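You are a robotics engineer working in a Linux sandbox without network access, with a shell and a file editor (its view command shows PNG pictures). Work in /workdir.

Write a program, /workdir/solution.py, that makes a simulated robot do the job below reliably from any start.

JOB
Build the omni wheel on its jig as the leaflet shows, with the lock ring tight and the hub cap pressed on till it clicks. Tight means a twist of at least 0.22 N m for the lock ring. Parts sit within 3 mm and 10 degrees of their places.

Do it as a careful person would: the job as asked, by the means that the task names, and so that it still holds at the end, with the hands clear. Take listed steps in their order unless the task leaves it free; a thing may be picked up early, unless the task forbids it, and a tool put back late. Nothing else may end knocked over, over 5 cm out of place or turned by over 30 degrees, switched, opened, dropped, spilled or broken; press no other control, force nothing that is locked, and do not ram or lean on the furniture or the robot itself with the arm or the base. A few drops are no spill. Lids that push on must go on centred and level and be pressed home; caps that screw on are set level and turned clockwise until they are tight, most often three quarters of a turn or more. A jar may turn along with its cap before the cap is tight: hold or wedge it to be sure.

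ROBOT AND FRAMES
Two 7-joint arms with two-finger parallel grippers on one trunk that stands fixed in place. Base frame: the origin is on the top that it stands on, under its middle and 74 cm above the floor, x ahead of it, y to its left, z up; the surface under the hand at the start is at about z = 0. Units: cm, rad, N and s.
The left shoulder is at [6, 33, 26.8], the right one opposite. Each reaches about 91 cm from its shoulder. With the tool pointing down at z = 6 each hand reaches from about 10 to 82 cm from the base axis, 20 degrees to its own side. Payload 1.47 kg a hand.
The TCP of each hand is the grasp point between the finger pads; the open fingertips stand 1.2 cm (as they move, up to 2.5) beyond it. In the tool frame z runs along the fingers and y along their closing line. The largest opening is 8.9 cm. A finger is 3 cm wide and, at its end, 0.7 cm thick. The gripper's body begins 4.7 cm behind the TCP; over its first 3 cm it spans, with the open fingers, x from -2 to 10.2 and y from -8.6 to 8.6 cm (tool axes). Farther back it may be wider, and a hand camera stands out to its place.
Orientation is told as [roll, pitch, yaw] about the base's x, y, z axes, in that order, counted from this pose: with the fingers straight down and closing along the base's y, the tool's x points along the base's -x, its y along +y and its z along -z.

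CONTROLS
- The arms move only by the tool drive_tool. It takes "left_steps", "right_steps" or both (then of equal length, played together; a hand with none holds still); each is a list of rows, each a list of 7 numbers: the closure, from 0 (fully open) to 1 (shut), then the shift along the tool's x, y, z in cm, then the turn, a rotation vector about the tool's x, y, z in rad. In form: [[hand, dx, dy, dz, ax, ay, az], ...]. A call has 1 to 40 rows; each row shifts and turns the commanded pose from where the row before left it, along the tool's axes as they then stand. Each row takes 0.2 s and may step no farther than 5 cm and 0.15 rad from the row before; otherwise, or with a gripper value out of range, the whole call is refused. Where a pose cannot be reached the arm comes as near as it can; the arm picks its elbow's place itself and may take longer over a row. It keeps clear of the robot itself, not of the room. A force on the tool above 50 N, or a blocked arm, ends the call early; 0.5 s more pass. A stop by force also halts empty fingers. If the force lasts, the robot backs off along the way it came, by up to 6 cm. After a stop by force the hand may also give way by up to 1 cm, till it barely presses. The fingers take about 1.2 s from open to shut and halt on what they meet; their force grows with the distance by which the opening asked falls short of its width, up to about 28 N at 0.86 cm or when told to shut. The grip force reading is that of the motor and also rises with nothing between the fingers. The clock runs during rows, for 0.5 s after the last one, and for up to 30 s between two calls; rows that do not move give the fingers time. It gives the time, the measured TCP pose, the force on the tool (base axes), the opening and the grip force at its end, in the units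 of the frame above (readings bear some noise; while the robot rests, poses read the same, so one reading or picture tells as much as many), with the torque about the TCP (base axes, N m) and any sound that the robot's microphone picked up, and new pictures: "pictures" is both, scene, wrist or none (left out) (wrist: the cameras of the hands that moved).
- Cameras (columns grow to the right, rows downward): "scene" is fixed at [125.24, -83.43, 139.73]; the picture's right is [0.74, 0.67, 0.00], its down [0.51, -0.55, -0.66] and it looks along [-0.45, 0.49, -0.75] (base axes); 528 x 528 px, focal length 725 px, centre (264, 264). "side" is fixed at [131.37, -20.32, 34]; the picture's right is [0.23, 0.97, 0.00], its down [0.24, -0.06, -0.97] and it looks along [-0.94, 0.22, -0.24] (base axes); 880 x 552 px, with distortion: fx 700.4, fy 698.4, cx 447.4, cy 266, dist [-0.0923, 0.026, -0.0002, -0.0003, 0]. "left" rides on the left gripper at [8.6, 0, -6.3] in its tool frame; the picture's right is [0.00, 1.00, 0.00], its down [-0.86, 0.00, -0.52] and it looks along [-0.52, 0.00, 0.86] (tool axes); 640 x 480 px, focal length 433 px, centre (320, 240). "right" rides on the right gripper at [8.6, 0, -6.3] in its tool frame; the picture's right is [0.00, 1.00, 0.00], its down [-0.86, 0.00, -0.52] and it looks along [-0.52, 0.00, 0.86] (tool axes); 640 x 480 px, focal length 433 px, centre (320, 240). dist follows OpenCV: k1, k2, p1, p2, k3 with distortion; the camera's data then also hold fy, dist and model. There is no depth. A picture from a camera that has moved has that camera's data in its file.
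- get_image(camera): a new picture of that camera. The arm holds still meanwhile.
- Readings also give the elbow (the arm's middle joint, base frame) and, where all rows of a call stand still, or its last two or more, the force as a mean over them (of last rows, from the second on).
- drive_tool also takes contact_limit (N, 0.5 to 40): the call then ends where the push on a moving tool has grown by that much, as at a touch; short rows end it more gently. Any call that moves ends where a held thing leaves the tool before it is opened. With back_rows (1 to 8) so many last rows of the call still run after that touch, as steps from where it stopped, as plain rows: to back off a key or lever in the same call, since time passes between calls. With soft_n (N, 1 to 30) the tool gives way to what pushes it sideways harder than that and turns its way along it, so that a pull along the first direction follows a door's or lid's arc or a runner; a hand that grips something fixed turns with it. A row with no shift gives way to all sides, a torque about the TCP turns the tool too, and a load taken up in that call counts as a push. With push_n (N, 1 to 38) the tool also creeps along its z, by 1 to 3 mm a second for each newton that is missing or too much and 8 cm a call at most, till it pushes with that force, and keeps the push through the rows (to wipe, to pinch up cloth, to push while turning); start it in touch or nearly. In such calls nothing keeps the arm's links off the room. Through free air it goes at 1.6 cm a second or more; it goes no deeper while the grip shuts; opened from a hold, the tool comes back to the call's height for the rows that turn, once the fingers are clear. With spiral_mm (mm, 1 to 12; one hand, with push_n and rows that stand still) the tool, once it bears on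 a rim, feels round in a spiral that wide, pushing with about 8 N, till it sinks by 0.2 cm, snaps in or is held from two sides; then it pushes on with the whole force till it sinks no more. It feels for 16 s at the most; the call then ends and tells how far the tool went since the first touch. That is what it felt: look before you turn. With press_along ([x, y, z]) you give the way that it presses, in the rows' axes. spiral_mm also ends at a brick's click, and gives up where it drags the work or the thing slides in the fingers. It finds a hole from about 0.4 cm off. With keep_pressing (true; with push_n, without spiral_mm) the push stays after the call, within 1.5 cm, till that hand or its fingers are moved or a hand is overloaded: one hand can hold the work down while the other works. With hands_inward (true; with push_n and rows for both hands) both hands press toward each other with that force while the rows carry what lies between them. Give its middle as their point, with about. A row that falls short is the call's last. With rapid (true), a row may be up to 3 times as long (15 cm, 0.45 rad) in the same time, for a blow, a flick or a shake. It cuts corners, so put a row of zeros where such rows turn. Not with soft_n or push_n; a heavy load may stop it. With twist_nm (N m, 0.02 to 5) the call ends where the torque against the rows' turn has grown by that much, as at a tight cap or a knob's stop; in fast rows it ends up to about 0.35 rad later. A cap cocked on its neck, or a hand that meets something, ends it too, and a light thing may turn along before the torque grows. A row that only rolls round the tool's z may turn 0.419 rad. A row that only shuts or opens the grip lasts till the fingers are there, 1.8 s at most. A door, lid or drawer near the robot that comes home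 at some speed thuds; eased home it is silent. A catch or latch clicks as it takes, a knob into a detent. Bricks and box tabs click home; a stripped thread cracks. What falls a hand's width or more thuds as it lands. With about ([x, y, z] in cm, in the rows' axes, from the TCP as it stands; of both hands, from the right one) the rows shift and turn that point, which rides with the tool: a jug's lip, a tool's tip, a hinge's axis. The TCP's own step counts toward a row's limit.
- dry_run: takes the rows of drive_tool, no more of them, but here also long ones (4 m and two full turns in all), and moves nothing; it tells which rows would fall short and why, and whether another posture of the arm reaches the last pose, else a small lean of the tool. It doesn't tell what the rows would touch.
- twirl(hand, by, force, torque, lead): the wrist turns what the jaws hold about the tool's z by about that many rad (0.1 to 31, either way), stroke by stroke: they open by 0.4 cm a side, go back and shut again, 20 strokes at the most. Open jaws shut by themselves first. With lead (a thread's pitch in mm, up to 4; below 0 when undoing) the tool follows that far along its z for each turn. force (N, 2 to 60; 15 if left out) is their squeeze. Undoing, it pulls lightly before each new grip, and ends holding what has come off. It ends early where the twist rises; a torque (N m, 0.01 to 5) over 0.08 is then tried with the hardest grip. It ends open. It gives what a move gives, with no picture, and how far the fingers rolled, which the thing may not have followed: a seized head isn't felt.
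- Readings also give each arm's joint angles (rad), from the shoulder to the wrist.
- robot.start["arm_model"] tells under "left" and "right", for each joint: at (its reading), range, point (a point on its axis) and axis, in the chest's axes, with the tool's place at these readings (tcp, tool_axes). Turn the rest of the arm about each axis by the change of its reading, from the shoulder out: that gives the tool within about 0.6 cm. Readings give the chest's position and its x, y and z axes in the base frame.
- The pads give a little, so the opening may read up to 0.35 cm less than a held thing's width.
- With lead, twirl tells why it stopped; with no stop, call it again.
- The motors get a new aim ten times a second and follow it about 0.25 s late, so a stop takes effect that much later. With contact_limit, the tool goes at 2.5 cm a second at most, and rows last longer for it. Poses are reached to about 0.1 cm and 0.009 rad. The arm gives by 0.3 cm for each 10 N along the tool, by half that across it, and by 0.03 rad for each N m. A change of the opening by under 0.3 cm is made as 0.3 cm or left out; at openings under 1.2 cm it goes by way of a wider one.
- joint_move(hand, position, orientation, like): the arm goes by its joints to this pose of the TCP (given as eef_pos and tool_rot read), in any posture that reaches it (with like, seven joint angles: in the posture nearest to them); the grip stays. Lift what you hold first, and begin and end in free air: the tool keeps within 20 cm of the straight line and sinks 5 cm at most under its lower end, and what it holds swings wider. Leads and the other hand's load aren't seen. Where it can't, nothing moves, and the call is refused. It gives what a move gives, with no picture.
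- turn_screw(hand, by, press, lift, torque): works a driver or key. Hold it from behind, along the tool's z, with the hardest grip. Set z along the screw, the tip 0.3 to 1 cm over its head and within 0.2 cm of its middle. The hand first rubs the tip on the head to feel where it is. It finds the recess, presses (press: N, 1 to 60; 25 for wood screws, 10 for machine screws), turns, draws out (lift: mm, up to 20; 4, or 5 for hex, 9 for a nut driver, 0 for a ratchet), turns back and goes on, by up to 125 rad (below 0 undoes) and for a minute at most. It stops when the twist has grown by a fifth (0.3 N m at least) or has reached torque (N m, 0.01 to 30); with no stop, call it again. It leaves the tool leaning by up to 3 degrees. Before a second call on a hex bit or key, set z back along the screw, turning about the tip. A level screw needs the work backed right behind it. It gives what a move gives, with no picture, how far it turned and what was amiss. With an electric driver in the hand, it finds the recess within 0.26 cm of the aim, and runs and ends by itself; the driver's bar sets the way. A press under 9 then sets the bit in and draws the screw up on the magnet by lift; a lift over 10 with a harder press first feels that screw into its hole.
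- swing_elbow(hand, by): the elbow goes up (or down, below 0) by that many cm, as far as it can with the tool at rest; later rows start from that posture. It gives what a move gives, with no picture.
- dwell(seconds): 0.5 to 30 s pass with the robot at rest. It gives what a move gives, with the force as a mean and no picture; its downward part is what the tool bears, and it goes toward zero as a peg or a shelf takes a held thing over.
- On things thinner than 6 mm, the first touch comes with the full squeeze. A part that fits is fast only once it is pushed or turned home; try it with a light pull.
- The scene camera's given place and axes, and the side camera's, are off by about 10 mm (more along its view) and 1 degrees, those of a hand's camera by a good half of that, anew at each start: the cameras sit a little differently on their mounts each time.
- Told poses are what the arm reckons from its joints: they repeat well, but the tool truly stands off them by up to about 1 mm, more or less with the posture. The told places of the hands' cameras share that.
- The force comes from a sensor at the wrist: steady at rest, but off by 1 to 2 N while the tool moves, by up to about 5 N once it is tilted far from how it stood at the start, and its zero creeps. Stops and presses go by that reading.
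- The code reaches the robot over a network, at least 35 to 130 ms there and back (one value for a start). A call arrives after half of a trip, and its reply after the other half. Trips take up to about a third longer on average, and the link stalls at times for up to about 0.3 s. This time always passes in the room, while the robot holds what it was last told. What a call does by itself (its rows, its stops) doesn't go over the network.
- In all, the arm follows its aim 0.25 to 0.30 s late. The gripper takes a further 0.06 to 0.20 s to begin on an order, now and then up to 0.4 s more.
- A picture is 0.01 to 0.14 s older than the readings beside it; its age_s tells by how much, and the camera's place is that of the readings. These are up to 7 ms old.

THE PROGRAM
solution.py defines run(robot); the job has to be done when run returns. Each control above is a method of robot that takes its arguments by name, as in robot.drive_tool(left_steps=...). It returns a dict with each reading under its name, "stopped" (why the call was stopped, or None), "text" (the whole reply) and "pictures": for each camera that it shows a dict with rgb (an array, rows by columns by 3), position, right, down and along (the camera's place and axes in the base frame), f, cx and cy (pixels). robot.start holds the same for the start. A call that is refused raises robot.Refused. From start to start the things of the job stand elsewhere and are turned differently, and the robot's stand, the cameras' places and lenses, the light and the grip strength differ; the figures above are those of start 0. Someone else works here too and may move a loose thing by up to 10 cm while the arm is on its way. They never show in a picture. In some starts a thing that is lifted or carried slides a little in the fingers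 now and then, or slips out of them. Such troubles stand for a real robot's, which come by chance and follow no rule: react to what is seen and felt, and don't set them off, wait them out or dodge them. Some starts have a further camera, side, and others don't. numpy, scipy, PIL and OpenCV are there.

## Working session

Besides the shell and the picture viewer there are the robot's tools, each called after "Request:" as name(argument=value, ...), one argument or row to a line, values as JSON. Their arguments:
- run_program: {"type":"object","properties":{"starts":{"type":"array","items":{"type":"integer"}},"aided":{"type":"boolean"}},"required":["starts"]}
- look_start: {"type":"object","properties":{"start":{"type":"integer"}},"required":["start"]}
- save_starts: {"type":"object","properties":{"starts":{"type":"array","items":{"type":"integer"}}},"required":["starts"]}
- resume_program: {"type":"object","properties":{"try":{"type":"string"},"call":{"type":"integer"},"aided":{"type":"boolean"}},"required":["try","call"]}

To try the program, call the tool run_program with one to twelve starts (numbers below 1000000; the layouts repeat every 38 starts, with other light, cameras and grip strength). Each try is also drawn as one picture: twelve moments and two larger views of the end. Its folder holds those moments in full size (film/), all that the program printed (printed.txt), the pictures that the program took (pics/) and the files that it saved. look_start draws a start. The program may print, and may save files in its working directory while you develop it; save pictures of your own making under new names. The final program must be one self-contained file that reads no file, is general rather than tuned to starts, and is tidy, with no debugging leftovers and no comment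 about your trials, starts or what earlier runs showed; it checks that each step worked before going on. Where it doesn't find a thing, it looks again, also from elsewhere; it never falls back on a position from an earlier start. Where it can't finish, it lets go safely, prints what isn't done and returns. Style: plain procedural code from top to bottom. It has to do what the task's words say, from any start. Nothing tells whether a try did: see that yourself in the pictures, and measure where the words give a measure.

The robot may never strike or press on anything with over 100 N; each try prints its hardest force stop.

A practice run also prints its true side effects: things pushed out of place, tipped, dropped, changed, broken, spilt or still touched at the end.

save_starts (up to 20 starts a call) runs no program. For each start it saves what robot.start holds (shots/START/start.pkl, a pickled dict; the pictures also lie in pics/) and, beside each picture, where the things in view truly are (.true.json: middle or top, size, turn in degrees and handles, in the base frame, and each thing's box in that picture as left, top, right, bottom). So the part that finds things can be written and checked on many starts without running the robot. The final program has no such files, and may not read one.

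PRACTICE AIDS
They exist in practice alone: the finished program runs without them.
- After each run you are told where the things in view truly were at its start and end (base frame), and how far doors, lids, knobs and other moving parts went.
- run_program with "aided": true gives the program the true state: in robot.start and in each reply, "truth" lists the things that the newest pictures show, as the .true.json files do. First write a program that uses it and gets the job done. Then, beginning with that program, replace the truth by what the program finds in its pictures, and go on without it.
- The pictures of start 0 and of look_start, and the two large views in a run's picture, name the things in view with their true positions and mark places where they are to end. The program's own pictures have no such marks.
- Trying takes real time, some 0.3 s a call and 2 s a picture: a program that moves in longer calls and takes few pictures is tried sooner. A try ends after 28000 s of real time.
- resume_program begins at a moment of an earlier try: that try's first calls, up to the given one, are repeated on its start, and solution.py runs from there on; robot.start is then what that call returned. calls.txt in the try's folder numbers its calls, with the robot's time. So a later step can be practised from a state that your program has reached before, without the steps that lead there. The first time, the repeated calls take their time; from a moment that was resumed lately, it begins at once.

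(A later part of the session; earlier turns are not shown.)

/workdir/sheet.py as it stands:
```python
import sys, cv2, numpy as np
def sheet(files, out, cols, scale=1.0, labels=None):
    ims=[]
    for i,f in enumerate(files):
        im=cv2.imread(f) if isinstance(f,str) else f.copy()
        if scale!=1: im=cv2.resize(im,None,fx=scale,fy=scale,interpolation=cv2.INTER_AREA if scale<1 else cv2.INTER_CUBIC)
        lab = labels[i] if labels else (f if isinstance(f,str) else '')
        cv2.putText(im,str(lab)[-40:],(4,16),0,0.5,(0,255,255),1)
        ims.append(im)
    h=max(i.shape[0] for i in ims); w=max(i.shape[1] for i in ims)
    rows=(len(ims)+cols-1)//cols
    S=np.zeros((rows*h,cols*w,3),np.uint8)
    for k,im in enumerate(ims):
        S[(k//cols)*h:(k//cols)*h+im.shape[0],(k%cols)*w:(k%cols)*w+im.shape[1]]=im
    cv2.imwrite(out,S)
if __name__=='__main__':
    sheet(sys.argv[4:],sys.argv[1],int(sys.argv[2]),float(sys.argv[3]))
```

Request:
run_program(
  starts=[1001,1002,1003,1004,1005,1006,1007,1008,1009,1010,1011,1012],
)

```text
start 1001: the program ran to its end; ended at 885 s after 527 calls; force stops 0; side effects: none; picture: runs/038_start1001/film.png
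truly, at the start (base frame, cm): wheel hub middle [28.6, 14.6, 2.8], turned -74.0 degrees; grooved plate middle [0.5, 17.2, 0.5], turned 30.0 degrees; cover plate middle [27.9, 32.4, 0.7], turned -48.0 degrees; roller middle [50.9, -29.3, 2.4], turned -104.0 degrees; roller middle [58.6, -31.4, 2.4], turned 76.0 degrees; roller middle [52.2, -24.4, 2.4], turned -104.0 degrees; roller middle [59.9, -26.5, 2.4], turned 76.0 degrees; roller middle [53.4, -19.6, 2.4], turned -104.0 degrees; roller middle [61.2, -21.6, 2.4], turned -104.0 degrees; lock ring middle [28.1, -34.5, 0.6], turned 7.0 degrees; hub cap middle [43.9, 1.9, 0.8], turned -40.0 degrees; wheel leaflet middle [57.1, 10.9, 13.3], turned -43.0 degrees; roller board middle [56.0, -25.5, 0.7], turned -14.0 degrees
truly, at the end (base frame, cm): wheel hub middle [32.9, -2.5, 5.3], turned 70.0 degrees; grooved plate middle [32.9, -2.5, 4.1], turned -111.0 degrees; cover plate middle [32.9, -2.4, 5.3], turned -110.0 degrees; roller middle [36.2, -6.5, 4.3], turned 129.0 degrees; roller middle [38.0, -1.6, 4.3], turned 9.0 degrees; roller middle [29.6, 1.6, 4.3], turned 129.0 degrees; roller middle [34.7, 2.4, 4.3], turned -111.0 degrees; roller middle [31.0, -7.3, 4.3], turned -110.0 degrees; roller middle [27.8, -3.3, 4.3], turned 10.0 degrees; lock ring middle [32.9, -2.5, 6.5], turned -98.0 degrees; hub cap middle [32.9, -2.5, 8.2], turned -54.0 degrees; wheel leaflet middle [57.1, 10.9, 13.3], turned -43.0 degrees; roller board middle [56.0, -25.5, 0.7], turned -15.0 degrees
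cover plate: the grip is not right
The wheel is built.

start 1002: the program ran to its end; ended at 715 s after 480 calls; force stops 0; side effects: none; picture: runs/038_start1002/film.png
truly, at the start (base frame, cm): wheel hub middle [6.9, -14.0, 2.8], turned 120.0 degrees; grooved plate middle [16.5, -2.5, 0.5], turned 97.0 degrees; cover plate middle [34.6, -2.2, 0.7], turned 153.0 degrees; roller middle [10.5, -54.1, 2.4], turned -146.0 degrees; roller middle [14.9, -60.8, 2.4], turned 34.0 degrees; roller middle [14.7, -51.3, 2.4], turned -146.0 degrees; roller middle [19.1, -58.0, 2.4], turned 34.0 degrees; roller middle [18.8, -48.5, 2.4], turned -146.0 degrees; roller middle [23.3, -55.1, 2.4], turned -146.0 degrees; lock ring middle [42.9, -20.3, 0.6], turned 80.0 degrees; hub cap middle [42.7, -43.1, 0.8], turned -116.0 degrees; wheel leaflet middle [61.6, -28.3, 13.3], turned -91.0 degrees; roller board middle [16.9, -54.6, 0.7], turned -56.0 degrees
truly, at the end (base frame, cm): wheel hub middle [31.5, -25.0, 5.3], turned 145.0 degrees; grooved plate middle [31.5, -25.0, 4.1], turned 84.0 degrees; cover plate middle [31.5, -25.0, 5.3], turned 84.0 degrees; roller middle [31.0, -30.1, 4.3], turned -96.0 degrees; roller middle [35.7, -28.1, 4.3], turned -36.0 degrees; roller middle [26.8, -27.1, 4.3], turned -156.0 degrees; roller middle [36.3, -22.9, 4.3], turned 24.0 degrees; roller middle [32.1, -19.8, 4.3], turned -97.0 degrees; roller middle [27.3, -22.0, 4.3], turned 144.0 degrees; lock ring middle [31.5, -25.0, 6.5], turned 46.0 degrees; hub cap middle [31.5, -25.0, 8.2], turned -85.0 degrees; wheel leaflet middle [61.6, -28.3, 13.3], turned -91.0 degrees; roller board middle [17.0, -54.5, 0.7], turned -56.0 degrees
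cover plate: it has been moved
The wheel is built.

start 1003: the program ran to its end; ended at 860 s after 525 calls; force stops 0; side effects: none; picture: runs/038_start1003/film.png
truly, at the start (base frame, cm): wheel hub middle [21.0, -24.7, 2.8], turned 103.0 degrees; grooved plate middle [33.0, 7.3, 0.5], turned 29.0 degrees; cover plate middle [18.0, -11.8, 0.7], turned 101.0 degrees; roller middle [25.8, -40.9, 2.4], turned -173.0 degrees; roller middle [26.6, -48.9, 2.4], turned 7.0 degrees; roller middle [30.7, -40.3, 2.4], turned -173.0 degrees; roller middle [31.6, -48.3, 2.4], turned 7.0 degrees; roller middle [35.7, -39.8, 2.4], turned -173.0 degrees; roller middle [36.6, -47.7, 2.4], turned -173.0 degrees; lock ring middle [21.7, -58.3, 0.6], turned 99.0 degrees; hub cap middle [30.3, -60.7, 0.8], turned 16.0 degrees
truly, at the end (base frame, cm): wheel hub middle [31.5, -25.0, 5.3], turned 87.0 degrees; grooved plate middle [31.5, -25.0, 4.1], turned 28.0 degrees; cover plate middle [31.5, -25.0, 5.3], turned 87.0 degrees; roller middle [36.1, -22.6, 4.3], turned 28.0 degrees; roller middle [31.3, -30.1, 4.3], turned -92.0 degrees; roller middle [27.2, -22.2, 4.3], turned -32.0 degrees; roller middle [26.9, -27.4, 4.3], turned -153.0 degrees; roller middle [35.9, -27.7, 4.3], turned 148.0 degrees; roller middle [31.8, -19.8, 4.3], turned 88.0 degrees; lock ring middle [31.5, -25.0, 6.5], turned 107.0 degrees; hub cap middle [31.5, -25.0, 8.2], turned 76.0 degrees; wheel leaflet middle [54.1, -37.5, 13.3], turned -95.0 degrees; roller board middle [31.2, -44.3, 0.7], turned -83.0 degrees
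hub: it is not where it seemed to be
hub: no hand reaches it
grooved plate: the fingers met something
The wheel is built.

start 1004: the program ran to its end; ended at 748 s after 498 calls; force stops 0; side effects: none; picture: runs/038_start1004/film.png
truly, at the start (base frame, cm): wheel hub middle [43.4, 19.0, 2.8], turned 68.0 degrees; grooved plate middle [68.7, 0.5, 0.5], turned -127.0 degrees; cover plate middle [85.3, -11.2, 0.7], turned 88.0 degrees; roller middle [17.9, -3.4, 2.4], turned 123.0 degrees; roller middle [11.1, -7.6, 2.4], turned -57.0 degrees; roller middle [20.6, -7.6, 2.4], turned 123.0 degrees; roller middle [13.8, -11.8, 2.4], turned -57.0 degrees; roller middle [23.3, -11.8, 2.4], turned 123.0 degrees; roller middle [16.6, -16.1, 2.4], turned 123.0 degrees; lock ring middle [60.8, -18.7, 0.6], turned -38.0 degrees; hub cap middle [42.4, -19.5, 0.8], turned -157.0 degrees; wheel leaflet middle [49.5, -35.8, 13.3], turned 178.0 degrees; roller board middle [17.2, -9.7, 0.7], turned -147.0 degrees
truly, at the end (base frame, cm): wheel hub middle [50.0, -6.5, 5.3], turned 55.0 degrees; grooved plate middle [50.0, -6.5, 4.2], turned -126.0 degrees; cover plate middle [50.0, -6.5, 5.3], turned -5.0 degrees; roller middle [52.2, -11.2, 4.3], turned -66.0 degrees; roller middle [47.0, -10.7, 4.3], turned -126.0 degrees; roller middle [55.2, -7.0, 4.3], turned -6.0 degrees; roller middle [53.1, -2.3, 4.3], turned 55.0 degrees; roller middle [47.9, -1.8, 4.3], turned -65.0 degrees; roller middle [44.8, -6.0, 4.3], turned -6.0 degrees; lock ring middle [50.0, -6.5, 6.5], turned -46.0 degrees; hub cap middle [50.0, -6.5, 8.2], turned -141.0 degrees; wheel leaflet middle [49.5, -35.8, 13.3], turned 178.0 degrees; roller board middle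 [17.2, -9.8, 0.7], turned -147.0 degrees
The wheel is built.

start 1005: the program ran to its end; ended at 782 s after 471 calls; force stops 0; side effects: none; picture: runs/038_start1005/film.png
truly, at the start (base frame, cm): wheel hub middle [37.1, -25.2, 2.8], turned 31.0 degrees; grooved plate middle [19.3, -2.7, 0.5], turned -59.0 degrees; cover plate middle [26.4, 23.8, 0.7], turned 90.0 degrees; roller middle [56.1, -35.3, 2.4], turned -100.0 degrees; roller middle [63.9, -36.8, 2.4], turned 80.0 degrees; roller middle [56.9, -30.3, 2.4], turned -100.0 degrees; roller middle [64.8, -31.8, 2.4], turned 80.0 degrees; roller middle [57.8, -25.4, 2.4], turned -100.0 degrees; roller middle [65.7, -26.8, 2.4], turned -100.0 degrees; lock ring middle [35.7, -39.9, 0.6], turned 103.0 degrees; hub cap middle [55.4, -13.6, 0.8], turned -175.0 degrees; wheel leaflet middle [64.8, 6.7, 13.3], turned -41.0 degrees; roller board middle [60.9, -31.1, 0.7], turned -10.0 degrees
truly, at the end (base frame, cm): wheel hub middle [39.9, -9.6, 5.3], turned 10.0 degrees; grooved plate middle [39.9, -9.6, 4.1], turned -50.0 degrees; cover plate middle [39.9, -9.6, 5.3], turned 10.0 degrees; roller middle [36.6, -5.6, 4.3], turned 130.0 degrees; roller middle [45.1, -8.7, 4.3], turned 10.0 degrees; roller middle [38.1, -14.5, 4.3], turned 70.0 degrees; roller middle [41.7, -4.7, 4.3], turned -110.0 degrees; roller middle [34.8, -10.4, 4.3], turned -170.0 degrees; roller middle [43.2, -13.6, 4.3], turned -50.0 degrees; lock ring middle [39.9, -9.6, 6.5], turned 121.0 degrees; hub cap middle [39.9, -9.6, 8.2], turned 123.0 degrees; wheel leaflet middle [64.8, 6.7, 13.3], turned -41.0 degrees; roller board middle [60.9, -31.0, 0.7], turned -10.0 degrees
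The wheel is built.

start 1006: the program ran to its end; ended at 1034 s after 629 calls; force stops 0; side effects: none; picture: runs/038_start1006/film.png
truly, at the start (base frame, cm): wheel hub middle [29.8, -31.7, 2.8], turned -124.0 degrees; grooved plate middle [27.4, 24.7, 0.5], turned 166.0 degrees; cover plate middle [52.5, 17.4, 0.7], turned -166.0 degrees; roller middle [29.6, -42.9, 2.4], turned 170.0 degrees; roller middle [28.1, -50.7, 2.4], turned -10.0 degrees; roller middle [34.5, -43.7, 2.4], turned 170.0 degrees; roller middle [33.0, -51.6, 2.4], turned -10.0 degrees; roller middle [39.4, -44.6, 2.4], turned 170.0 degrees; roller middle [38.1, -52.5, 2.4], turned 170.0 degrees; lock ring middle [11.8, -20.2, 0.6], turned -77.0 degrees; hub cap middle [38.5, -31.8, 0.8], turned 37.0 degrees; wheel leaflet middle [58.3, -17.1, 13.3], turned -102.0 degrees; roller board middle [33.8, -47.7, 0.7], turned -100.0 degrees
truly, at the end (base frame, cm): wheel hub middle [36.5, -15.0, 5.3], turned -93.0 degrees; grooved plate middle [36.5, -15.0, 4.2], turned -154.0 degrees; cover plate middle [36.5, -15.0, 5.3], turned -154.0 degrees; roller middle [31.8, -17.3, 4.3], turned 26.0 degrees; roller middle [36.1, -20.3, 4.3], turned 86.0 degrees; roller middle [36.9, -9.9, 4.3], turned 86.0 degrees; roller middle [40.8, -18.0, 4.3], turned -34.0 degrees; roller middle [32.2, -12.1, 4.3], turned -34.0 degrees; roller middle [41.2, -12.8, 4.3], turned -155.0 degrees; lock ring middle [36.5, -15.0, 6.5], turned -63.0 degrees; hub cap middle [36.5, -15.0, 8.2], turned 37.0 degrees; wheel leaflet middle [58.3, -17.1, 13.3], turned -102.0 degrees; roller board middle [33.8, -47.7, 0.7], turned -100.0 degrees
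grooved plate: no hand reaches it
grooved plate: it slipped out of the fingers
lock ring: it slipped out of the fingers
The wheel is built.

start 1007: the program ran to its end; ended at 918 s after 554 calls; force stops 0; side effects: none; picture: runs/038_start1007/film.png
truly, at the start (base frame, cm): wheel hub middle [16.8, -4.5, 2.8], turned 77.0 degrees; grooved plate middle [24.1, 16.8, 0.5], turned -89.0 degrees; cover plate middle [33.3, -1.8, 0.7], turned -34.0 degrees; roller middle [22.4, -37.6, 2.4], turned 143.0 degrees; roller middle [17.5, -44.0, 2.4], turned -37.0 degrees; roller middle [26.4, -40.7, 2.4], turned 143.0 degrees; roller middle [21.5, -47.0, 2.4], turned -37.0 degrees; roller middle [30.3, -43.7, 2.4], turned 143.0 degrees; roller middle [25.5, -50.1, 2.4], turned 143.0 degrees; lock ring middle [6.1, -22.9, 0.6], turned 100.0 degrees; hub cap middle [40.4, -23.4, 0.8], turned -23.0 degrees; wheel leaflet middle [56.2, -33.6, 13.3], turned -87.0 degrees
truly, at the end (base frame, cm): wheel hub middle [26.5, -20.0, 5.3], turned 85.0 degrees; grooved plate middle [26.5, -20.0, 4.1], turned -155.0 degrees; cover plate middle [26.5, -20.0, 5.3], turned -36.0 degrees; roller middle [26.0, -25.2, 4.3], turned 84.0 degrees; roller middle [21.7, -22.2, 4.3], turned 25.0 degrees; roller middle [30.7, -23.1, 4.3], turned 145.0 degrees; roller middle [27.0, -14.9, 4.3], turned 85.0 degrees; roller middle [22.2, -17.0, 4.3], turned -36.0 degrees; roller middle [31.2, -17.9, 4.3], turned 25.0 degrees; lock ring middle [26.5, -20.0, 6.5], turned 92.0 degrees; hub cap middle [26.5, -20.0, 8.2], turned -38.0 degrees; roller board middle [23.9, -43.8, 0.7], turned -127.0 degrees; wheel leaflet middle [56.2, -33.6, 13.3], turned -87.0 degrees
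hub: joint_move was refused: it found no way there; nothing moved
roller: no free way for the left arm
roller: joint_move was refused: it found no way there; nothing moved
The wheel is built.

start 1008: the program ran to its end; ended at 793 s after 487 calls; force stops 0; side effects: none; picture: runs/038_start1008/film.png
truly, at the start (base frame, cm): wheel hub middle [30.7, 20.9, 2.8], turned 127.0 degrees; grooved plate middle [-9.8, 19.0, 0.5], turned 12.0 degrees; cover plate middle [12.6, 14.3, 0.7], turned -107.0 degrees; roller middle [32.5, -24.6, 2.4], turned -107.0 degrees; roller middle [40.1, -27.0, 2.4], turned 73.0 degrees; roller middle [34.0, -19.8, 2.4], turned -107.0 degrees; roller middle [41.6, -22.3, 2.4], turned 73.0 degrees; roller middle [35.5, -15.0, 2.4], turned -107.0 degrees; roller middle [43.1, -17.4, 2.4], turned -107.0 degrees; lock ring middle [18.1, -8.9, 0.6], turned 66.0 degrees; hub cap middle [16.4, 0.3, 0.8], turned 39.0 degrees; roller board middle [37.8, -21.0, 0.7], turned -17.0 degrees; wheel leaflet middle [51.9, 21.6, 13.3], turned -45.0 degrees
truly, at the end (base frame, cm): wheel hub middle [29.3, 1.1, 5.3], turned 70.0 degrees; grooved plate middle [29.4, 1.1, 4.1], turned -51.0 degrees; cover plate middle [29.3, 1.0, 5.3], turned -171.0 degrees; roller middle [31.2, 5.9, 4.3], turned 69.0 degrees; roller middle [27.5, -3.7, 4.3], turned -111.0 degrees; roller middle [26.1, 5.1, 4.3], turned -51.0 degrees; roller middle [32.6, -3.0, 4.3], turned -51.0 degrees; roller middle [24.2, 0.2, 4.3], turned 9.0 degrees; roller middle [34.4, 1.9, 4.3], turned 9.0 degrees; lock ring middle [29.3, 1.1, 6.5], turned 39.0 degrees; hub cap middle [29.3, 1.1, 8.2], turned 38.0 degrees; roller board middle [37.8, -21.0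, 0.7], turned -17.0 degrees; wheel leaflet middle [51.9, 21.6, 13.3], turned -45.0 degrees
grooved plate: joint_move was refused: it found no way there; nothing moved
The wheel is built.

start 1009: the program ran to its end; ended at 827 s after 510 calls; force stops 0; side effects: none; picture: runs/038_start1009/film.png
truly, at the start (base frame, cm): wheel hub middle [37.1, -18.2, 2.8], turned 17.0 degrees; grooved plate middle [25.5, 18.1, 0.5], turned -163.0 degrees; cover plate middle [44.5, 7.0, 0.7], turned 98.0 degrees; roller middle [29.2, -41.6, 2.4], turned 161.0 degrees; roller middle [26.5, -49.2, 2.4], turned -19.0 degrees; roller middle [33.9, -43.3, 2.4], turned 161.0 degrees; roller middle [31.3, -50.8, 2.4], turned -19.0 degrees; roller middle [38.7, -44.9, 2.4], turned 161.0 degrees; roller middle [36.1, -52.5, 2.4], turned 161.0 degrees; lock ring middle [11.0, -17.4, 0.6], turned -161.0 degrees; hub cap middle [34.6, -31.5, 0.8], turned 44.0 degrees; wheel leaflet middle [57.0, -24.9, 13.3], turned -91.0 degrees
truly, at the end (base frame, cm): wheel hub middle [26.5, -20.0, 5.3], turned 25.0 degrees; grooved plate middle [26.5, -20.0, 4.2], turned 146.0 degrees; cover plate middle [26.5, -20.0, 5.3], turned 86.0 degrees; roller middle [30.8, -23.0, 4.3], turned 146.0 degrees; roller middle [31.2, -17.8, 4.3], turned -154.0 degrees; roller middle [21.8, -22.2, 4.3], turned -154.0 degrees; roller middle [26.1, -25.2, 4.3], turned -94.0 degrees; roller middle [26.8, -14.8, 4.3], turned -94.0 degrees; roller middle [22.2, -17.1, 4.3], turned 145.0 degrees; lock ring middle [26.5, -20.0, 6.5], turned -169.0 degrees; hub cap middle [26.5, -20.0, 8.2], turned 48.0 degrees; wheel leaflet middle [57.0, -24.9, 13.3], turned -91.0 degrees; roller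 board middle [32.3, -46.9, 0.7], turned -109.0 degrees
The wheel is built.

start 1010: the program ran to its end; ended at 792 s after 487 calls; force stops 0; side effects: none; picture: runs/038_start1010/film.png
truly, at the start (base frame, cm): wheel hub middle [15.7, -22.5, 2.8], turned 40.0 degrees; grooved plate middle [22.4, 3.0, 0.5], turned -41.0 degrees; cover plate middle [27.3, 24.9, 0.7], turned 105.0 degrees; roller middle [24.6, -35.2, 2.4], turned 173.0 degrees; roller middle [23.6, -43.1, 2.4], turned -7.0 degrees; roller middle [29.6, -35.8, 2.4], turned 173.0 degrees; roller middle [28.6, -43.7, 2.4], turned -7.0 degrees; roller middle [34.6, -36.4, 2.4], turned 173.0 degrees; roller middle [33.6, -44.3, 2.4], turned 173.0 degrees; lock ring middle [46.9, -42.5, 0.6], turned -171.0 degrees; hub cap middle [31.4, -26.1, 0.8], turned 34.0 degrees; wheel leaflet middle [53.5, -13.4, 13.3], turned -97.0 degrees
truly, at the end (base frame, cm): wheel hub middle [31.5, -15.0, 5.3], turned 25.0 degrees; grooved plate middle [31.5, -15.0, 4.2], turned -35.0 degrees; cover plate middle [31.5, -15.0, 5.3], turned 84.0 degrees; roller middle [26.8, -17.2, 4.3], turned 25.0 degrees; roller middle [35.8, -18.0, 4.3], turned 146.0 degrees; roller middle [36.3, -12.9, 4.3], turned -155.0 degrees; roller middle [27.3, -12.0, 4.3], turned -35.0 degrees; roller middle [31.0, -20.2, 4.3], turned -95.0 degrees; roller middle [32.0, -9.8, 4.3], turned 85.0 degrees; lock ring middle [31.5, -15.0, 6.5], turned -149.0 degrees; hub cap middle [31.5, -15.0, 8.2], turned 50.0 degrees; wheel leaflet middle [53.5, -13.4, 13.3], turned -97.0 degrees; roller board middle [29.0, -39.7, 0.7], turned -97.0 degrees
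The wheel is built.

start 1011: the program ran to its end; ended at 742 s after 485 calls; force stops 0; side effects: none; picture: runs/038_start1011/film.png
truly, at the start (base frame, cm): wheel hub middle [37.7, 9.0, 2.8], turned -7.0 degrees; grooved plate middle [-10.5, 18.9, 0.5], turned -135.0 degrees; cover plate middle [11.3, 15.6, 0.7], turned -141.0 degrees; roller middle [42.5, -18.7, 2.4], turned -145.0 degrees; roller middle [47.0, -25.3, 2.4], turned 35.0 degrees; roller middle [46.6, -15.9, 2.4], turned -145.0 degrees; roller middle [51.1, -22.5, 2.4], turned 35.0 degrees; roller middle [50.6, -13.0, 2.4], turned -145.0 degrees; roller middle [55.2, -19.5, 2.4], turned -145.0 degrees; lock ring middle [32.4, 14.7, 0.6], turned 35.0 degrees; hub cap middle [38.3, -7.4, 0.8], turned 35.0 degrees; wheel leaflet middle [47.9, 23.1, 13.3], turned -47.0 degrees; roller board middle [48.8, -19.2, 0.7], turned -55.0 degrees
truly, at the end (base frame, cm): wheel hub middle [25.8, 4.6, 5.3], turned -49.0 degrees; grooved plate middle [25.8, 4.6, 4.1], turned -110.0 degrees; cover plate middle [25.8, 4.6, 5.3], turned -171.0 degrees; roller middle [27.6, 9.5, 4.3], turned 70.0 degrees; roller middle [30.9, 5.4, 4.3], turned 10.0 degrees; roller middle [24.0, -0.3, 4.3], turned 70.0 degrees; roller middle [22.4, 8.6, 4.3], turned -50.0 degrees; roller middle [29.1, 0.6, 4.3], turned 130.0 degrees; roller middle [20.7, 3.7, 4.3], turned -171.0 degrees; lock ring middle [25.8, 4.6, 6.5], turned 112.0 degrees; hub cap middle [25.8, 4.6, 8.2], turned -27.0 degrees; wheel leaflet middle [47.9, 23.1, 13.3], turned -47.0 degrees; roller board middle [49.0, -19.0, 0.7], turned -55.0 degrees
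The wheel is built.

start 1012: the program ran to its end; ended at 720 s after 448 calls; force stops 0; side effects: none; picture: runs/038_start1012/film.png
truly, at the start (base frame, cm): wheel hub middle [32.6, -18.6, 2.8], turned 68.0 degrees; grooved plate middle [7.1, 14.9, 0.5], turned -63.0 degrees; cover plate middle [27.4, 23.7, 0.7], turned -49.0 degrees; roller middle [49.3, -23.9, 2.4], turned -148.0 degrees; roller middle [53.5, -30.7, 2.4], turned 32.0 degrees; roller middle [53.5, -21.3, 2.4], turned -148.0 degrees; roller middle [57.7, -28.1, 2.4], turned 32.0 degrees; roller middle [57.7, -18.6, 2.4], turned -148.0 degrees; roller middle [62.0, -25.3, 2.4], turned -148.0 degrees; lock ring middle [44.2, -10.5, 0.6], turned 15.0 degrees; hub cap middle [38.1, -26.1, 0.8], turned -83.0 degrees; wheel leaflet middle [58.7, 9.4, 13.3], turned -46.0 degrees; roller board middle [55.6, -24.7, 0.7], turned -58.0 degrees
truly, at the end (base frame, cm): wheel hub middle [32.9, -2.5, 5.3], turned 71.0 degrees; grooved plate middle [32.9, -2.5, 4.1], turned -110.0 degrees; cover plate middle [32.9, -2.5, 5.3], turned -49.0 degrees; roller middle [34.6, 2.4, 4.3], turned 70.0 degrees; roller middle [31.1, -7.3, 4.3], turned -110.0 degrees; roller middle [27.7, -3.4, 4.3], turned 10.0 degrees; roller middle [36.2, -6.5, 4.3], turned -50.0 degrees; roller middle [38.0, -1.6, 4.3], turned 10.0 degrees; roller middle [29.6, 1.4, 4.3], turned 130.0 degrees; lock ring middle [32.9, -2.5, 6.5], turned 120.0 degrees; hub cap middle [32.9, -2.5, 8.2], turned -8.0 degrees; wheel leaflet middle [58.7, 9.4, 13.3], turned -46.0 degrees; roller board middle [55.7, -24.6, 0.7], turned -58.0 degrees
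The wheel is built.
```

View /workdir/runs/038_start1006/film.png

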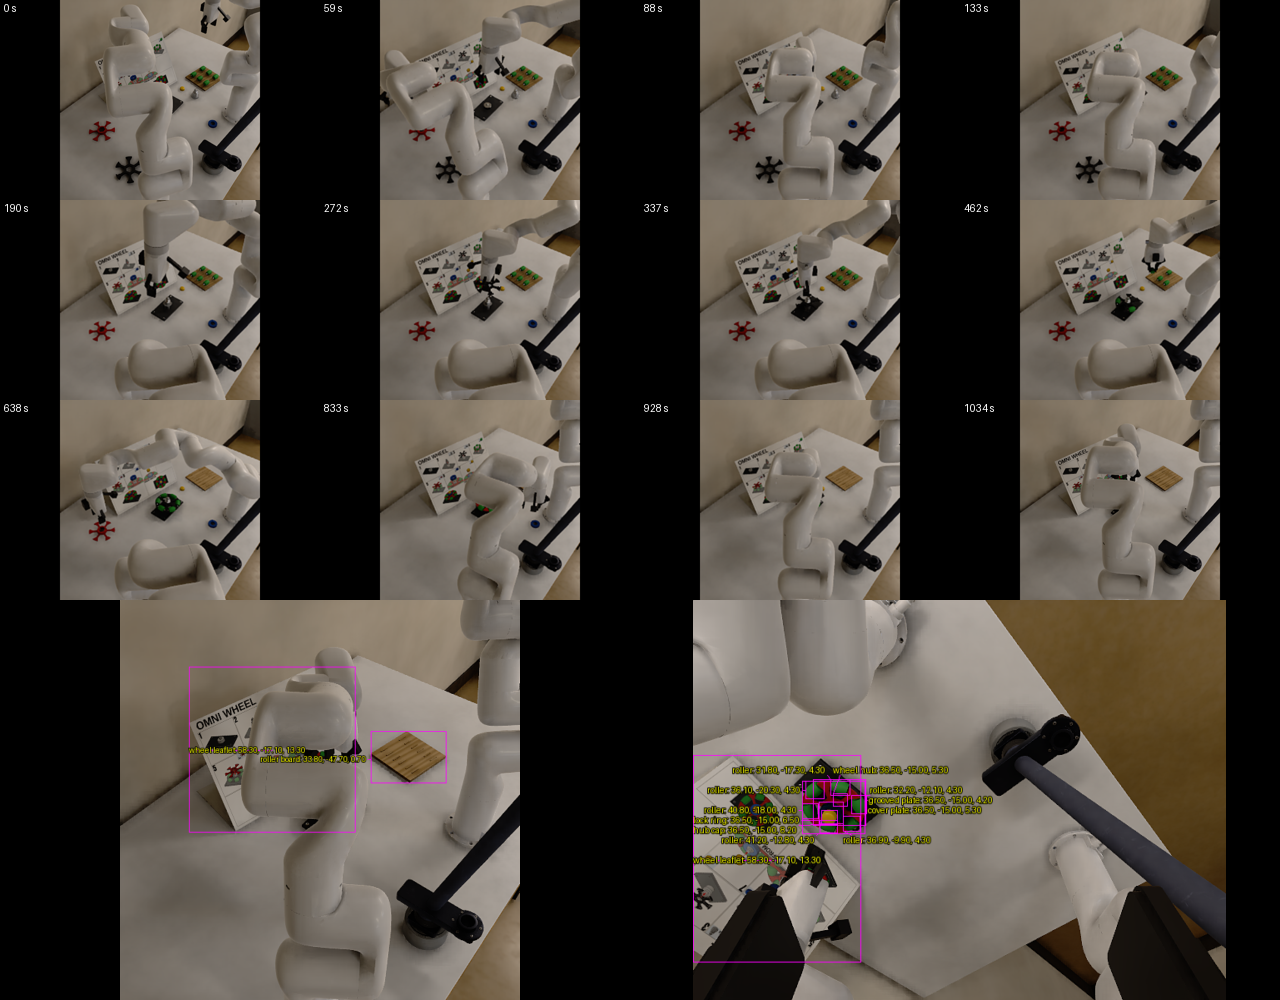

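```bash
cd /workdir && cp solution.py fallback_038.py && ls runs/038_start1006 && cat runs/038_start1006/printed.txt && cat devrun.py && cat x_res.py && cat dev.py && cat t23.py
```

```text
calls.txt
film
film.png
pics
printed.txt
solution.py
grooved plate: no hand reaches it
grooved plate: it slipped out of the fingers
lock ring: it slipped out of the fingers
The wheel is built.
import glob,pickle,json,sys,traceback,time as _time
for _f in sorted(glob.glob(globals().get('SRC','/workdir/src')+'/*.py')): exec(compile(open(_f).read(),_f,'exec'))
np.set_printoptions(precision=2,suppress=True,linewidth=170)
_JM=[]; _N=[0,0]; _T0=_time.time()
def V(p): return between(np.eye(4),p)
def P4(p): return '(%.2f %.2f %.2f y%.1f t%.1f)'%(*p[:3,3],np.degrees(heading(p)),np.degrees(np.arccos(np.clip(abs(p[2,2]),0,1))))
_LOG=open('log.txt','w')
def log(*a): _print(f'[{_N[1]} t={NOW["reading"]["clock"]:.0f} r={_time.time()-_T0:.0f}]',*a,flush=True,file=_LOG)
_print=print
def print(*a,**k): _print(f'[{_N[1]}]',*a,**k); log('!!',*a)
_look=look; _order=order; _fit=fit
def look(name):
    s=_look(name); _N[0]+=1; s['n']=_N[0]
    d={k:v for k,v in s.items() if k not in('rgb','depth')}
    d['rgb']=cv2.imencode('.png',s['rgb'])[1]; d['hid']=cv2.imencode('.png',s['depth'])[1]
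    d['reading']={k:v for k,v in NOW['reading'].items() if k!='pictures'}; d['mount']=MOUNT[s['name']].copy(); d['call']=_N[1]
    d['state']=dict(SEEN=SEEN,BUILT=BUILT,ROOM=ROOM,MOUNT=MOUNT,NOW={k:v for k,v in NOW.items() if k not in('robot','reading')})
    pickle.dump(d,open(f's{_N[0]:03d}.pkl','wb')); return s
def order(control,**a):
    _N[1]+=1
    if control=='joint_move':
        h=a['hand']; rec=dict(n=_N[1],hand=h,q0=joints(h),q1=np.array(a['like']),other=joints(OTHER[h]),w=opening(h),load=NOW[h]['load'],room=dict(ROOM),ok=True); _JM.append(rec)
    try: return _order(control,**a)
    except Trouble as e:
        if 'refused' in str(e):
            _N[1]-=1
            if control=='joint_move': rec['ok']=False; log('refused',h,rec['q0'],rec['q1'],rec['other'])
        raise
    finally:
        r=NOW['reading']
        if control!='get_image':
            t=[l for l in r['text'].split('chest axes')[-1].split('\n')[1:]+r['text'].split('right_elbow')[-1].split('chest position')[0].split('\n')[1:] if l and 'joints allow' not in l and 'stops so far' not in l]
            h=a.get('hand') or ('left' if 'left_steps' in a else 'right')
            if t or 'push_n' in a: log('   ',control,{k:v for k,v in a.items() if k in('push_n','twist_nm','spiral_mm','contact_limit')},P4(tool(h)),'F',r[h+'_wrist_force'],'T',r[h+'_ft_torque'],' | '.join(t).replace('the force on the tool changed by as much as was asked','touch').split('; the commanded')[0][:200])
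def truth(name): return [t for t in NOW['reading'].get('truth',[]) if t['name']=={'hub':'wheel hub'}.get(name,name)]
def fit(shots,kind,pose,slack,*a,**k):
    p,sh=_fit(shots,kind,pose,slack,*a,**k); T=truth(kind); o=''
    if T:
        t=min(T,key=lambda t:np.hypot(t['centre'][0]-p[0,3],t['centre'][1]-p[1,3])); z=t['centre'][2] if kind=='roller' else t['foot_top_z'][0]
        o='  err %.2f %.2f %.2f'%(p[0,3]-t['centre'][0],p[1,3]-t['centre'][1],p[2,3]-z)+(' yaw %.0f'%np.degrees(wrap(heading(p)-np.radians(t['yaw']),PERIOD[kind]/(1+(kind=='roller')))) if PERIOD[kind] else '')+(' tilt %s'%t['tilt'] if t['tilt'] not in(0,90) else '')
    if sys._getframe(1).f_code.co_name not in('polish','<genexpr>','seen_in_hand'): log('  fit',sys._getframe(1).f_code.co_name,kind,[s.get('n') for s in shots],P4(p),'%.2f'%sh,o,MOUNT[shots[0]['name']]*[1,1,1,57,57,57] if k.get('mount') else '')
    return p,sh
def _wrap(name,show):
    f=globals()[name]
    def g(*a,**k):
        r=f(*a,**k); log(name,show(r,*a)); return r
    globals()[name]=g
_wrap('plan_grip',lambda r,kind,pose,*a:f'{kind} {P4(pose)} {r[0]} lean {upright_lean(np.linalg.inv(r[1])):.2f} direct {r[4]} q {r[3][-1]}')
def TR(kind,p):
    m=apply(p,middle_of(kind)); T=sorted(truth(kind),key=lambda t:np.linalg.norm(m-t['centre']))
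    return f"mid {m} tilt {np.degrees(np.arccos(np.clip(p[2,2],-1,1))):.0f} truth {[(t['centre'],t['tilt']) for t in T[:1]]}"
_wrap('hunt',lambda r,s,v,k,*a:f'{k} {r[0]:.2f} {TR(k,r[1])}')
_wrap('polish',lambda r,s,k,*a:f'{k} {[x["n"] for x in s]} {r[1]:.2f} {TR(k,r[0])}')
_wrap('examine',lambda r,k,*a:f'{k} {TR(k,r)}')
_wrap('let_go',lambda r,h,*a:f'{P4(r)} up {r[2,2]:.2f} tool {P4(tool(h))}')
_wrap('fit_round',lambda r,s,k,*a:f'{k} {[x["n"] for x in s]} {P4(r[0])} {r[1]:.2f} {TR(k,r[0])} {[t["yaw"] for t in truth(k)][:1]}')
_wrap('seen_in_hand',lambda r,h,s,*a:f'{r[1]:.2f} {a}')
_wrap('fence',lambda r,p,d:f'{P4(p)} {d}')
_wrap('check_load',lambda r,h,s:f'{between(NOW[h]["gripped"][0],NOW[h]["load"][1])} w {opening(h)}')
_wrap('bring',lambda r,h:f'{P4(r)} part {P4(tool(h)@NOW[h]["load"][1])} q {joints(h)}')
_wrap('mount',lambda r,k:f'=========== {k} done')
_wrap('judge',lambda r,s,n,k,seat:f'{n} {r[1]} {None if r[0] is None else between(seat,r[0])}')
_run=run
def run(robot):
    try: _run(robot)
    except Exception: traceback.print_exc(file=sys.stdout)
    log('end'); pickle.dump(_JM,open('jm.pkl','wb'))
def restore_from(run,n,robot):
    d=pickle.load(open(f'/workdir/runs/{run}/s{n:03d}.pkl','rb')); st=d['state']
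    for k in('SEEN','BUILT','ROOM','MOUNT'): globals()[k].clear(); globals()[k].update(st[k])
    NOW.update(st['NOW']); NOW['robot']=robot; NOW['reading']=robot.start
    for h in HANDS: NOW[h]['aim']=tool(h)

def survey(robot): restore_from(*RES,robot)
import glob,pickle,json
for _f in sorted(glob.glob('/workdir/src/*.py')): exec(compile(open(_f).read(),_f,'exec'))
from sheet import sheet
np.set_printoptions(precision=3,suppress=True,linewidth=170)
def old_shot(pic,hand,width=8.88):
    cam=frame(pic['position'],Rotation.from_matrix(np.c_[pic['right'],pic['down'],pic['along']]).as_matrix())
    s=dict(rgb=pic['rgb'],camera=cam,hand=hand,focal=np.array([pic['f'],pic.get('fy',pic['f'])]),centre=np.array([pic['cx'],pic['cy']])-.5,dist=pic.get('dist',[0,0]))
    s['hidden']=np.zeros(pic['rgb'].shape[:2],np.uint8)
    if hand: s['hidden'][320:,:175]=1; s['hidden'][320:,480:]=1
    return s
def overlay(shot,items,sc=2,half=None,screens=(),gam=.7):
    im=cv2.resize(((shot['rgb'][:,:,::-1]/255.)**gam*280).clip(0,255).astype(np.uint8),None,fx=sc,fy=sc,interpolation=cv2.INTER_CUBIC)
    for kind,pose in items:
        p,n,t,f=edges(shot,kind,pose,2.5,screens)
        if len(p)==0: continue
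        uv=project(shot,apply(pose,p))
        for a,b,ok in zip(uv,t,f):
            cv2.circle(im,tuple((((a+.5)*sc-.5)*16).astype(int)),14,(0,255,255) if ok and np.linalg.norm(a-b)<1.2 else (255,0,255),-1,cv2.LINE_AA,4)
    if half:
        u,v=(project(shot,apply(items[0][1],[[0,0,1.]]))[0]*sc); im=cv2.getRectSubPix(im,(int(2*half*sc),)*2,(float(u),float(v)))
    return im
def load(run,n):
    d=pickle.load(open(f"/workdir/runs/{run}/s{n:03d}.pkl",'rb'))
    d.setdefault('name',d.get('hand') or 'side'); d['hand']=d['name']; d['rgb']=cv2.imdecode(d['rgb'],1); d['depth']=cv2.imdecode(d['hid'],0)
    if d['depth'].max()<=1: d['depth']=(1-d['depth'])*255
    return d
def tool_of(d,h=None):
    h=h or d['hand']; r=d['reading']
    return frame(r[h+'_eef_pos'],Rotation.from_euler('xyz',r[h+'_tool_rot']).as_matrix())@DOWN
def start(n):
    st=pickle.load(open(f'/workdir/shots/{n}/start.pkl','rb')); NOW['reading']=st
    for h in HANDS: NOW[h]={'closure':0,'load':None}
    for h in MOUNT: MOUNT[h]=np.zeros(6)
    return st
def things(n):
    T={}
    for f in glob.glob(f'/workdir/shots/{n}/pics/*.true.json'):
        for t in json.load(open(f))['things']: T[(t['name'],tuple(t['centre']))]=t
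    return list(T.values())
def restore(d):
    st=d['state']
    for k in('SEEN','BUILT','ROOM','MOUNT'): globals()[k].clear(); globals()[k].update(st[k])
    NOW.update(st['NOW']); NOW['reading']=d['reading']
V=lambda p:between(np.eye(4),p)
def P4(p): return '(%.2f %.2f %.2f y%.1f t%.1f)'%(*p[:3,3],np.degrees(heading(p)),np.degrees(np.arccos(np.clip(abs(p[2,2]),0,1))))
def tp(d,kind,near=None):
    T=[t for t in d['reading'].get('truth',[]) if t['name']=={'hub':'wheel hub'}.get(kind,kind)]
    if not T: return None
    t=min(T,key=lambda t:np.hypot(t['centre'][0]-near[0],t['centre'][1]-near[1])) if near is not None else T[0]
    return shift(*t['centre'][:2],t['centre'][2] if kind=='roller' else t['foot_top_z'][0],np.radians(t['yaw']+90*(kind=='roller')))
from dev import *
import sys
ims=[]
for a in sys.argv[1:]:
    run,n=a.split(':'); d=load(run,int(n)); im=((d['rgb'][:,:,::-1]/255.)**.7*270).clip(0,255).astype(np.uint8).copy()
    im=cv2.resize(im,(560,420)); cv2.putText(im,a,(5,18),0,.55,(0,0,255),1); ims.append(im)
while len(ims)%3: ims.append(ims[0]*0)
cv2.imwrite('pics/o.png',np.vstack([np.hstack(ims[i:i+3]) for i in range(0,len(ims),3)]))
```

```bash
cd /workdir && for d in runs/0{2[5-9],3[0-6]}_start*; do [ -f $d/log.txt ] && ! grep -q INJECTED $d/log.txt && grep -A400 -E '!! .*(slipped|shifted)' $d/log.txt | grep -E '!! .*(slipped|shifted)|\] examine' | sed "s#^#$(basename $d) #" | cut -c1-190; done | head -120
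```

```text
026_start22 [62 t=127 r=197] !! hub: it slipped out of the fingers
027_start17 [470 t=725 r=1024] !! hub cap: it slipped out of the fingers
027_start17 [501 t=770 r=1077] examine hub cap mid [ 44.68 -10.3    6.07] tilt 10 truth [([44.7, -10.3, 6.1], 16)]
027_start21 [67 t=125 r=220] !! hub: it slipped out of the fingers
027_start21 [101 t=181 r=291] examine hub mid [ 39.61 -21.34   2.82] tilt 1 truth [([39.5, -21.4, 2.8], 0)]
027_start21 [470 t=693 r=763] !! lock ring: it slipped out of the fingers
027_start21 [512 t=757 r=821] examine lock ring mid [ 10.68 -17.39   0.58] tilt 0 truth [([10.6, -17.4, 0.6], 0)]
027_start22 [100 t=180 r=262] !! grooved plate: it slipped out of the fingers
027_start27 [340 t=481 r=530] !! cover plate: it slipped out of the fingers
027_start27 [371 t=524 r=571] examine cover plate mid [37.67 -8.32  0.72] tilt 0 truth [([37.7, -8.3, 0.7], 0)]
027_start7 [346 t=514 r=547] !! cover plate: it slipped out of the fingers
027_start7 [369 t=549 r=582] examine cover plate mid [55.17 27.66  0.71] tilt 0 truth [([55.2, 27.6, 0.7], 0)]
027_start7 [396 t=592 r=616] !! cover plate: it slipped out of the fingers
027_start7 [428 t=640 r=661] examine cover plate mid [51.64 23.31  0.71] tilt 0 truth [([51.7, 23.2, 0.7], 0)]
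027_start8 [48 t=104 r=183] !! hub: it slipped out of the fingers
027_start8 [71 t=151 r=253] examine hub mid [73.61  3.15  2.81] tilt 0 truth [([73.6, 3.1, 2.8], 0)]
032_start10 [21 t=600 r=28] !! roller: it has shifted in the fingers
035_start41 [93 t=171 r=384] !! grooved plate: it slipped out of the fingers
035_start41 [114 t=205 r=439] examine grooved plate mid [78.89 12.96  0.47] tilt 0 truth [([78.9, 13.0, 0.5], 0)]
035_start41 [428 t=609 r=819] !! cover plate: it slipped out of the fingers
035_start41 [457 t=652 r=861] examine cover plate mid [49.95 -4.82  7.95] tilt 29 truth [([50.0, -4.8, 8.0], 30)]
035_start62 [55 t=119 r=316] !! hub: it slipped out of the fingers
035_start62 [84 t=172 r=411] examine hub mid [ 31.78 -18.38   2.81] tilt 0 truth [([31.7, -18.4, 2.8], 0)]
```

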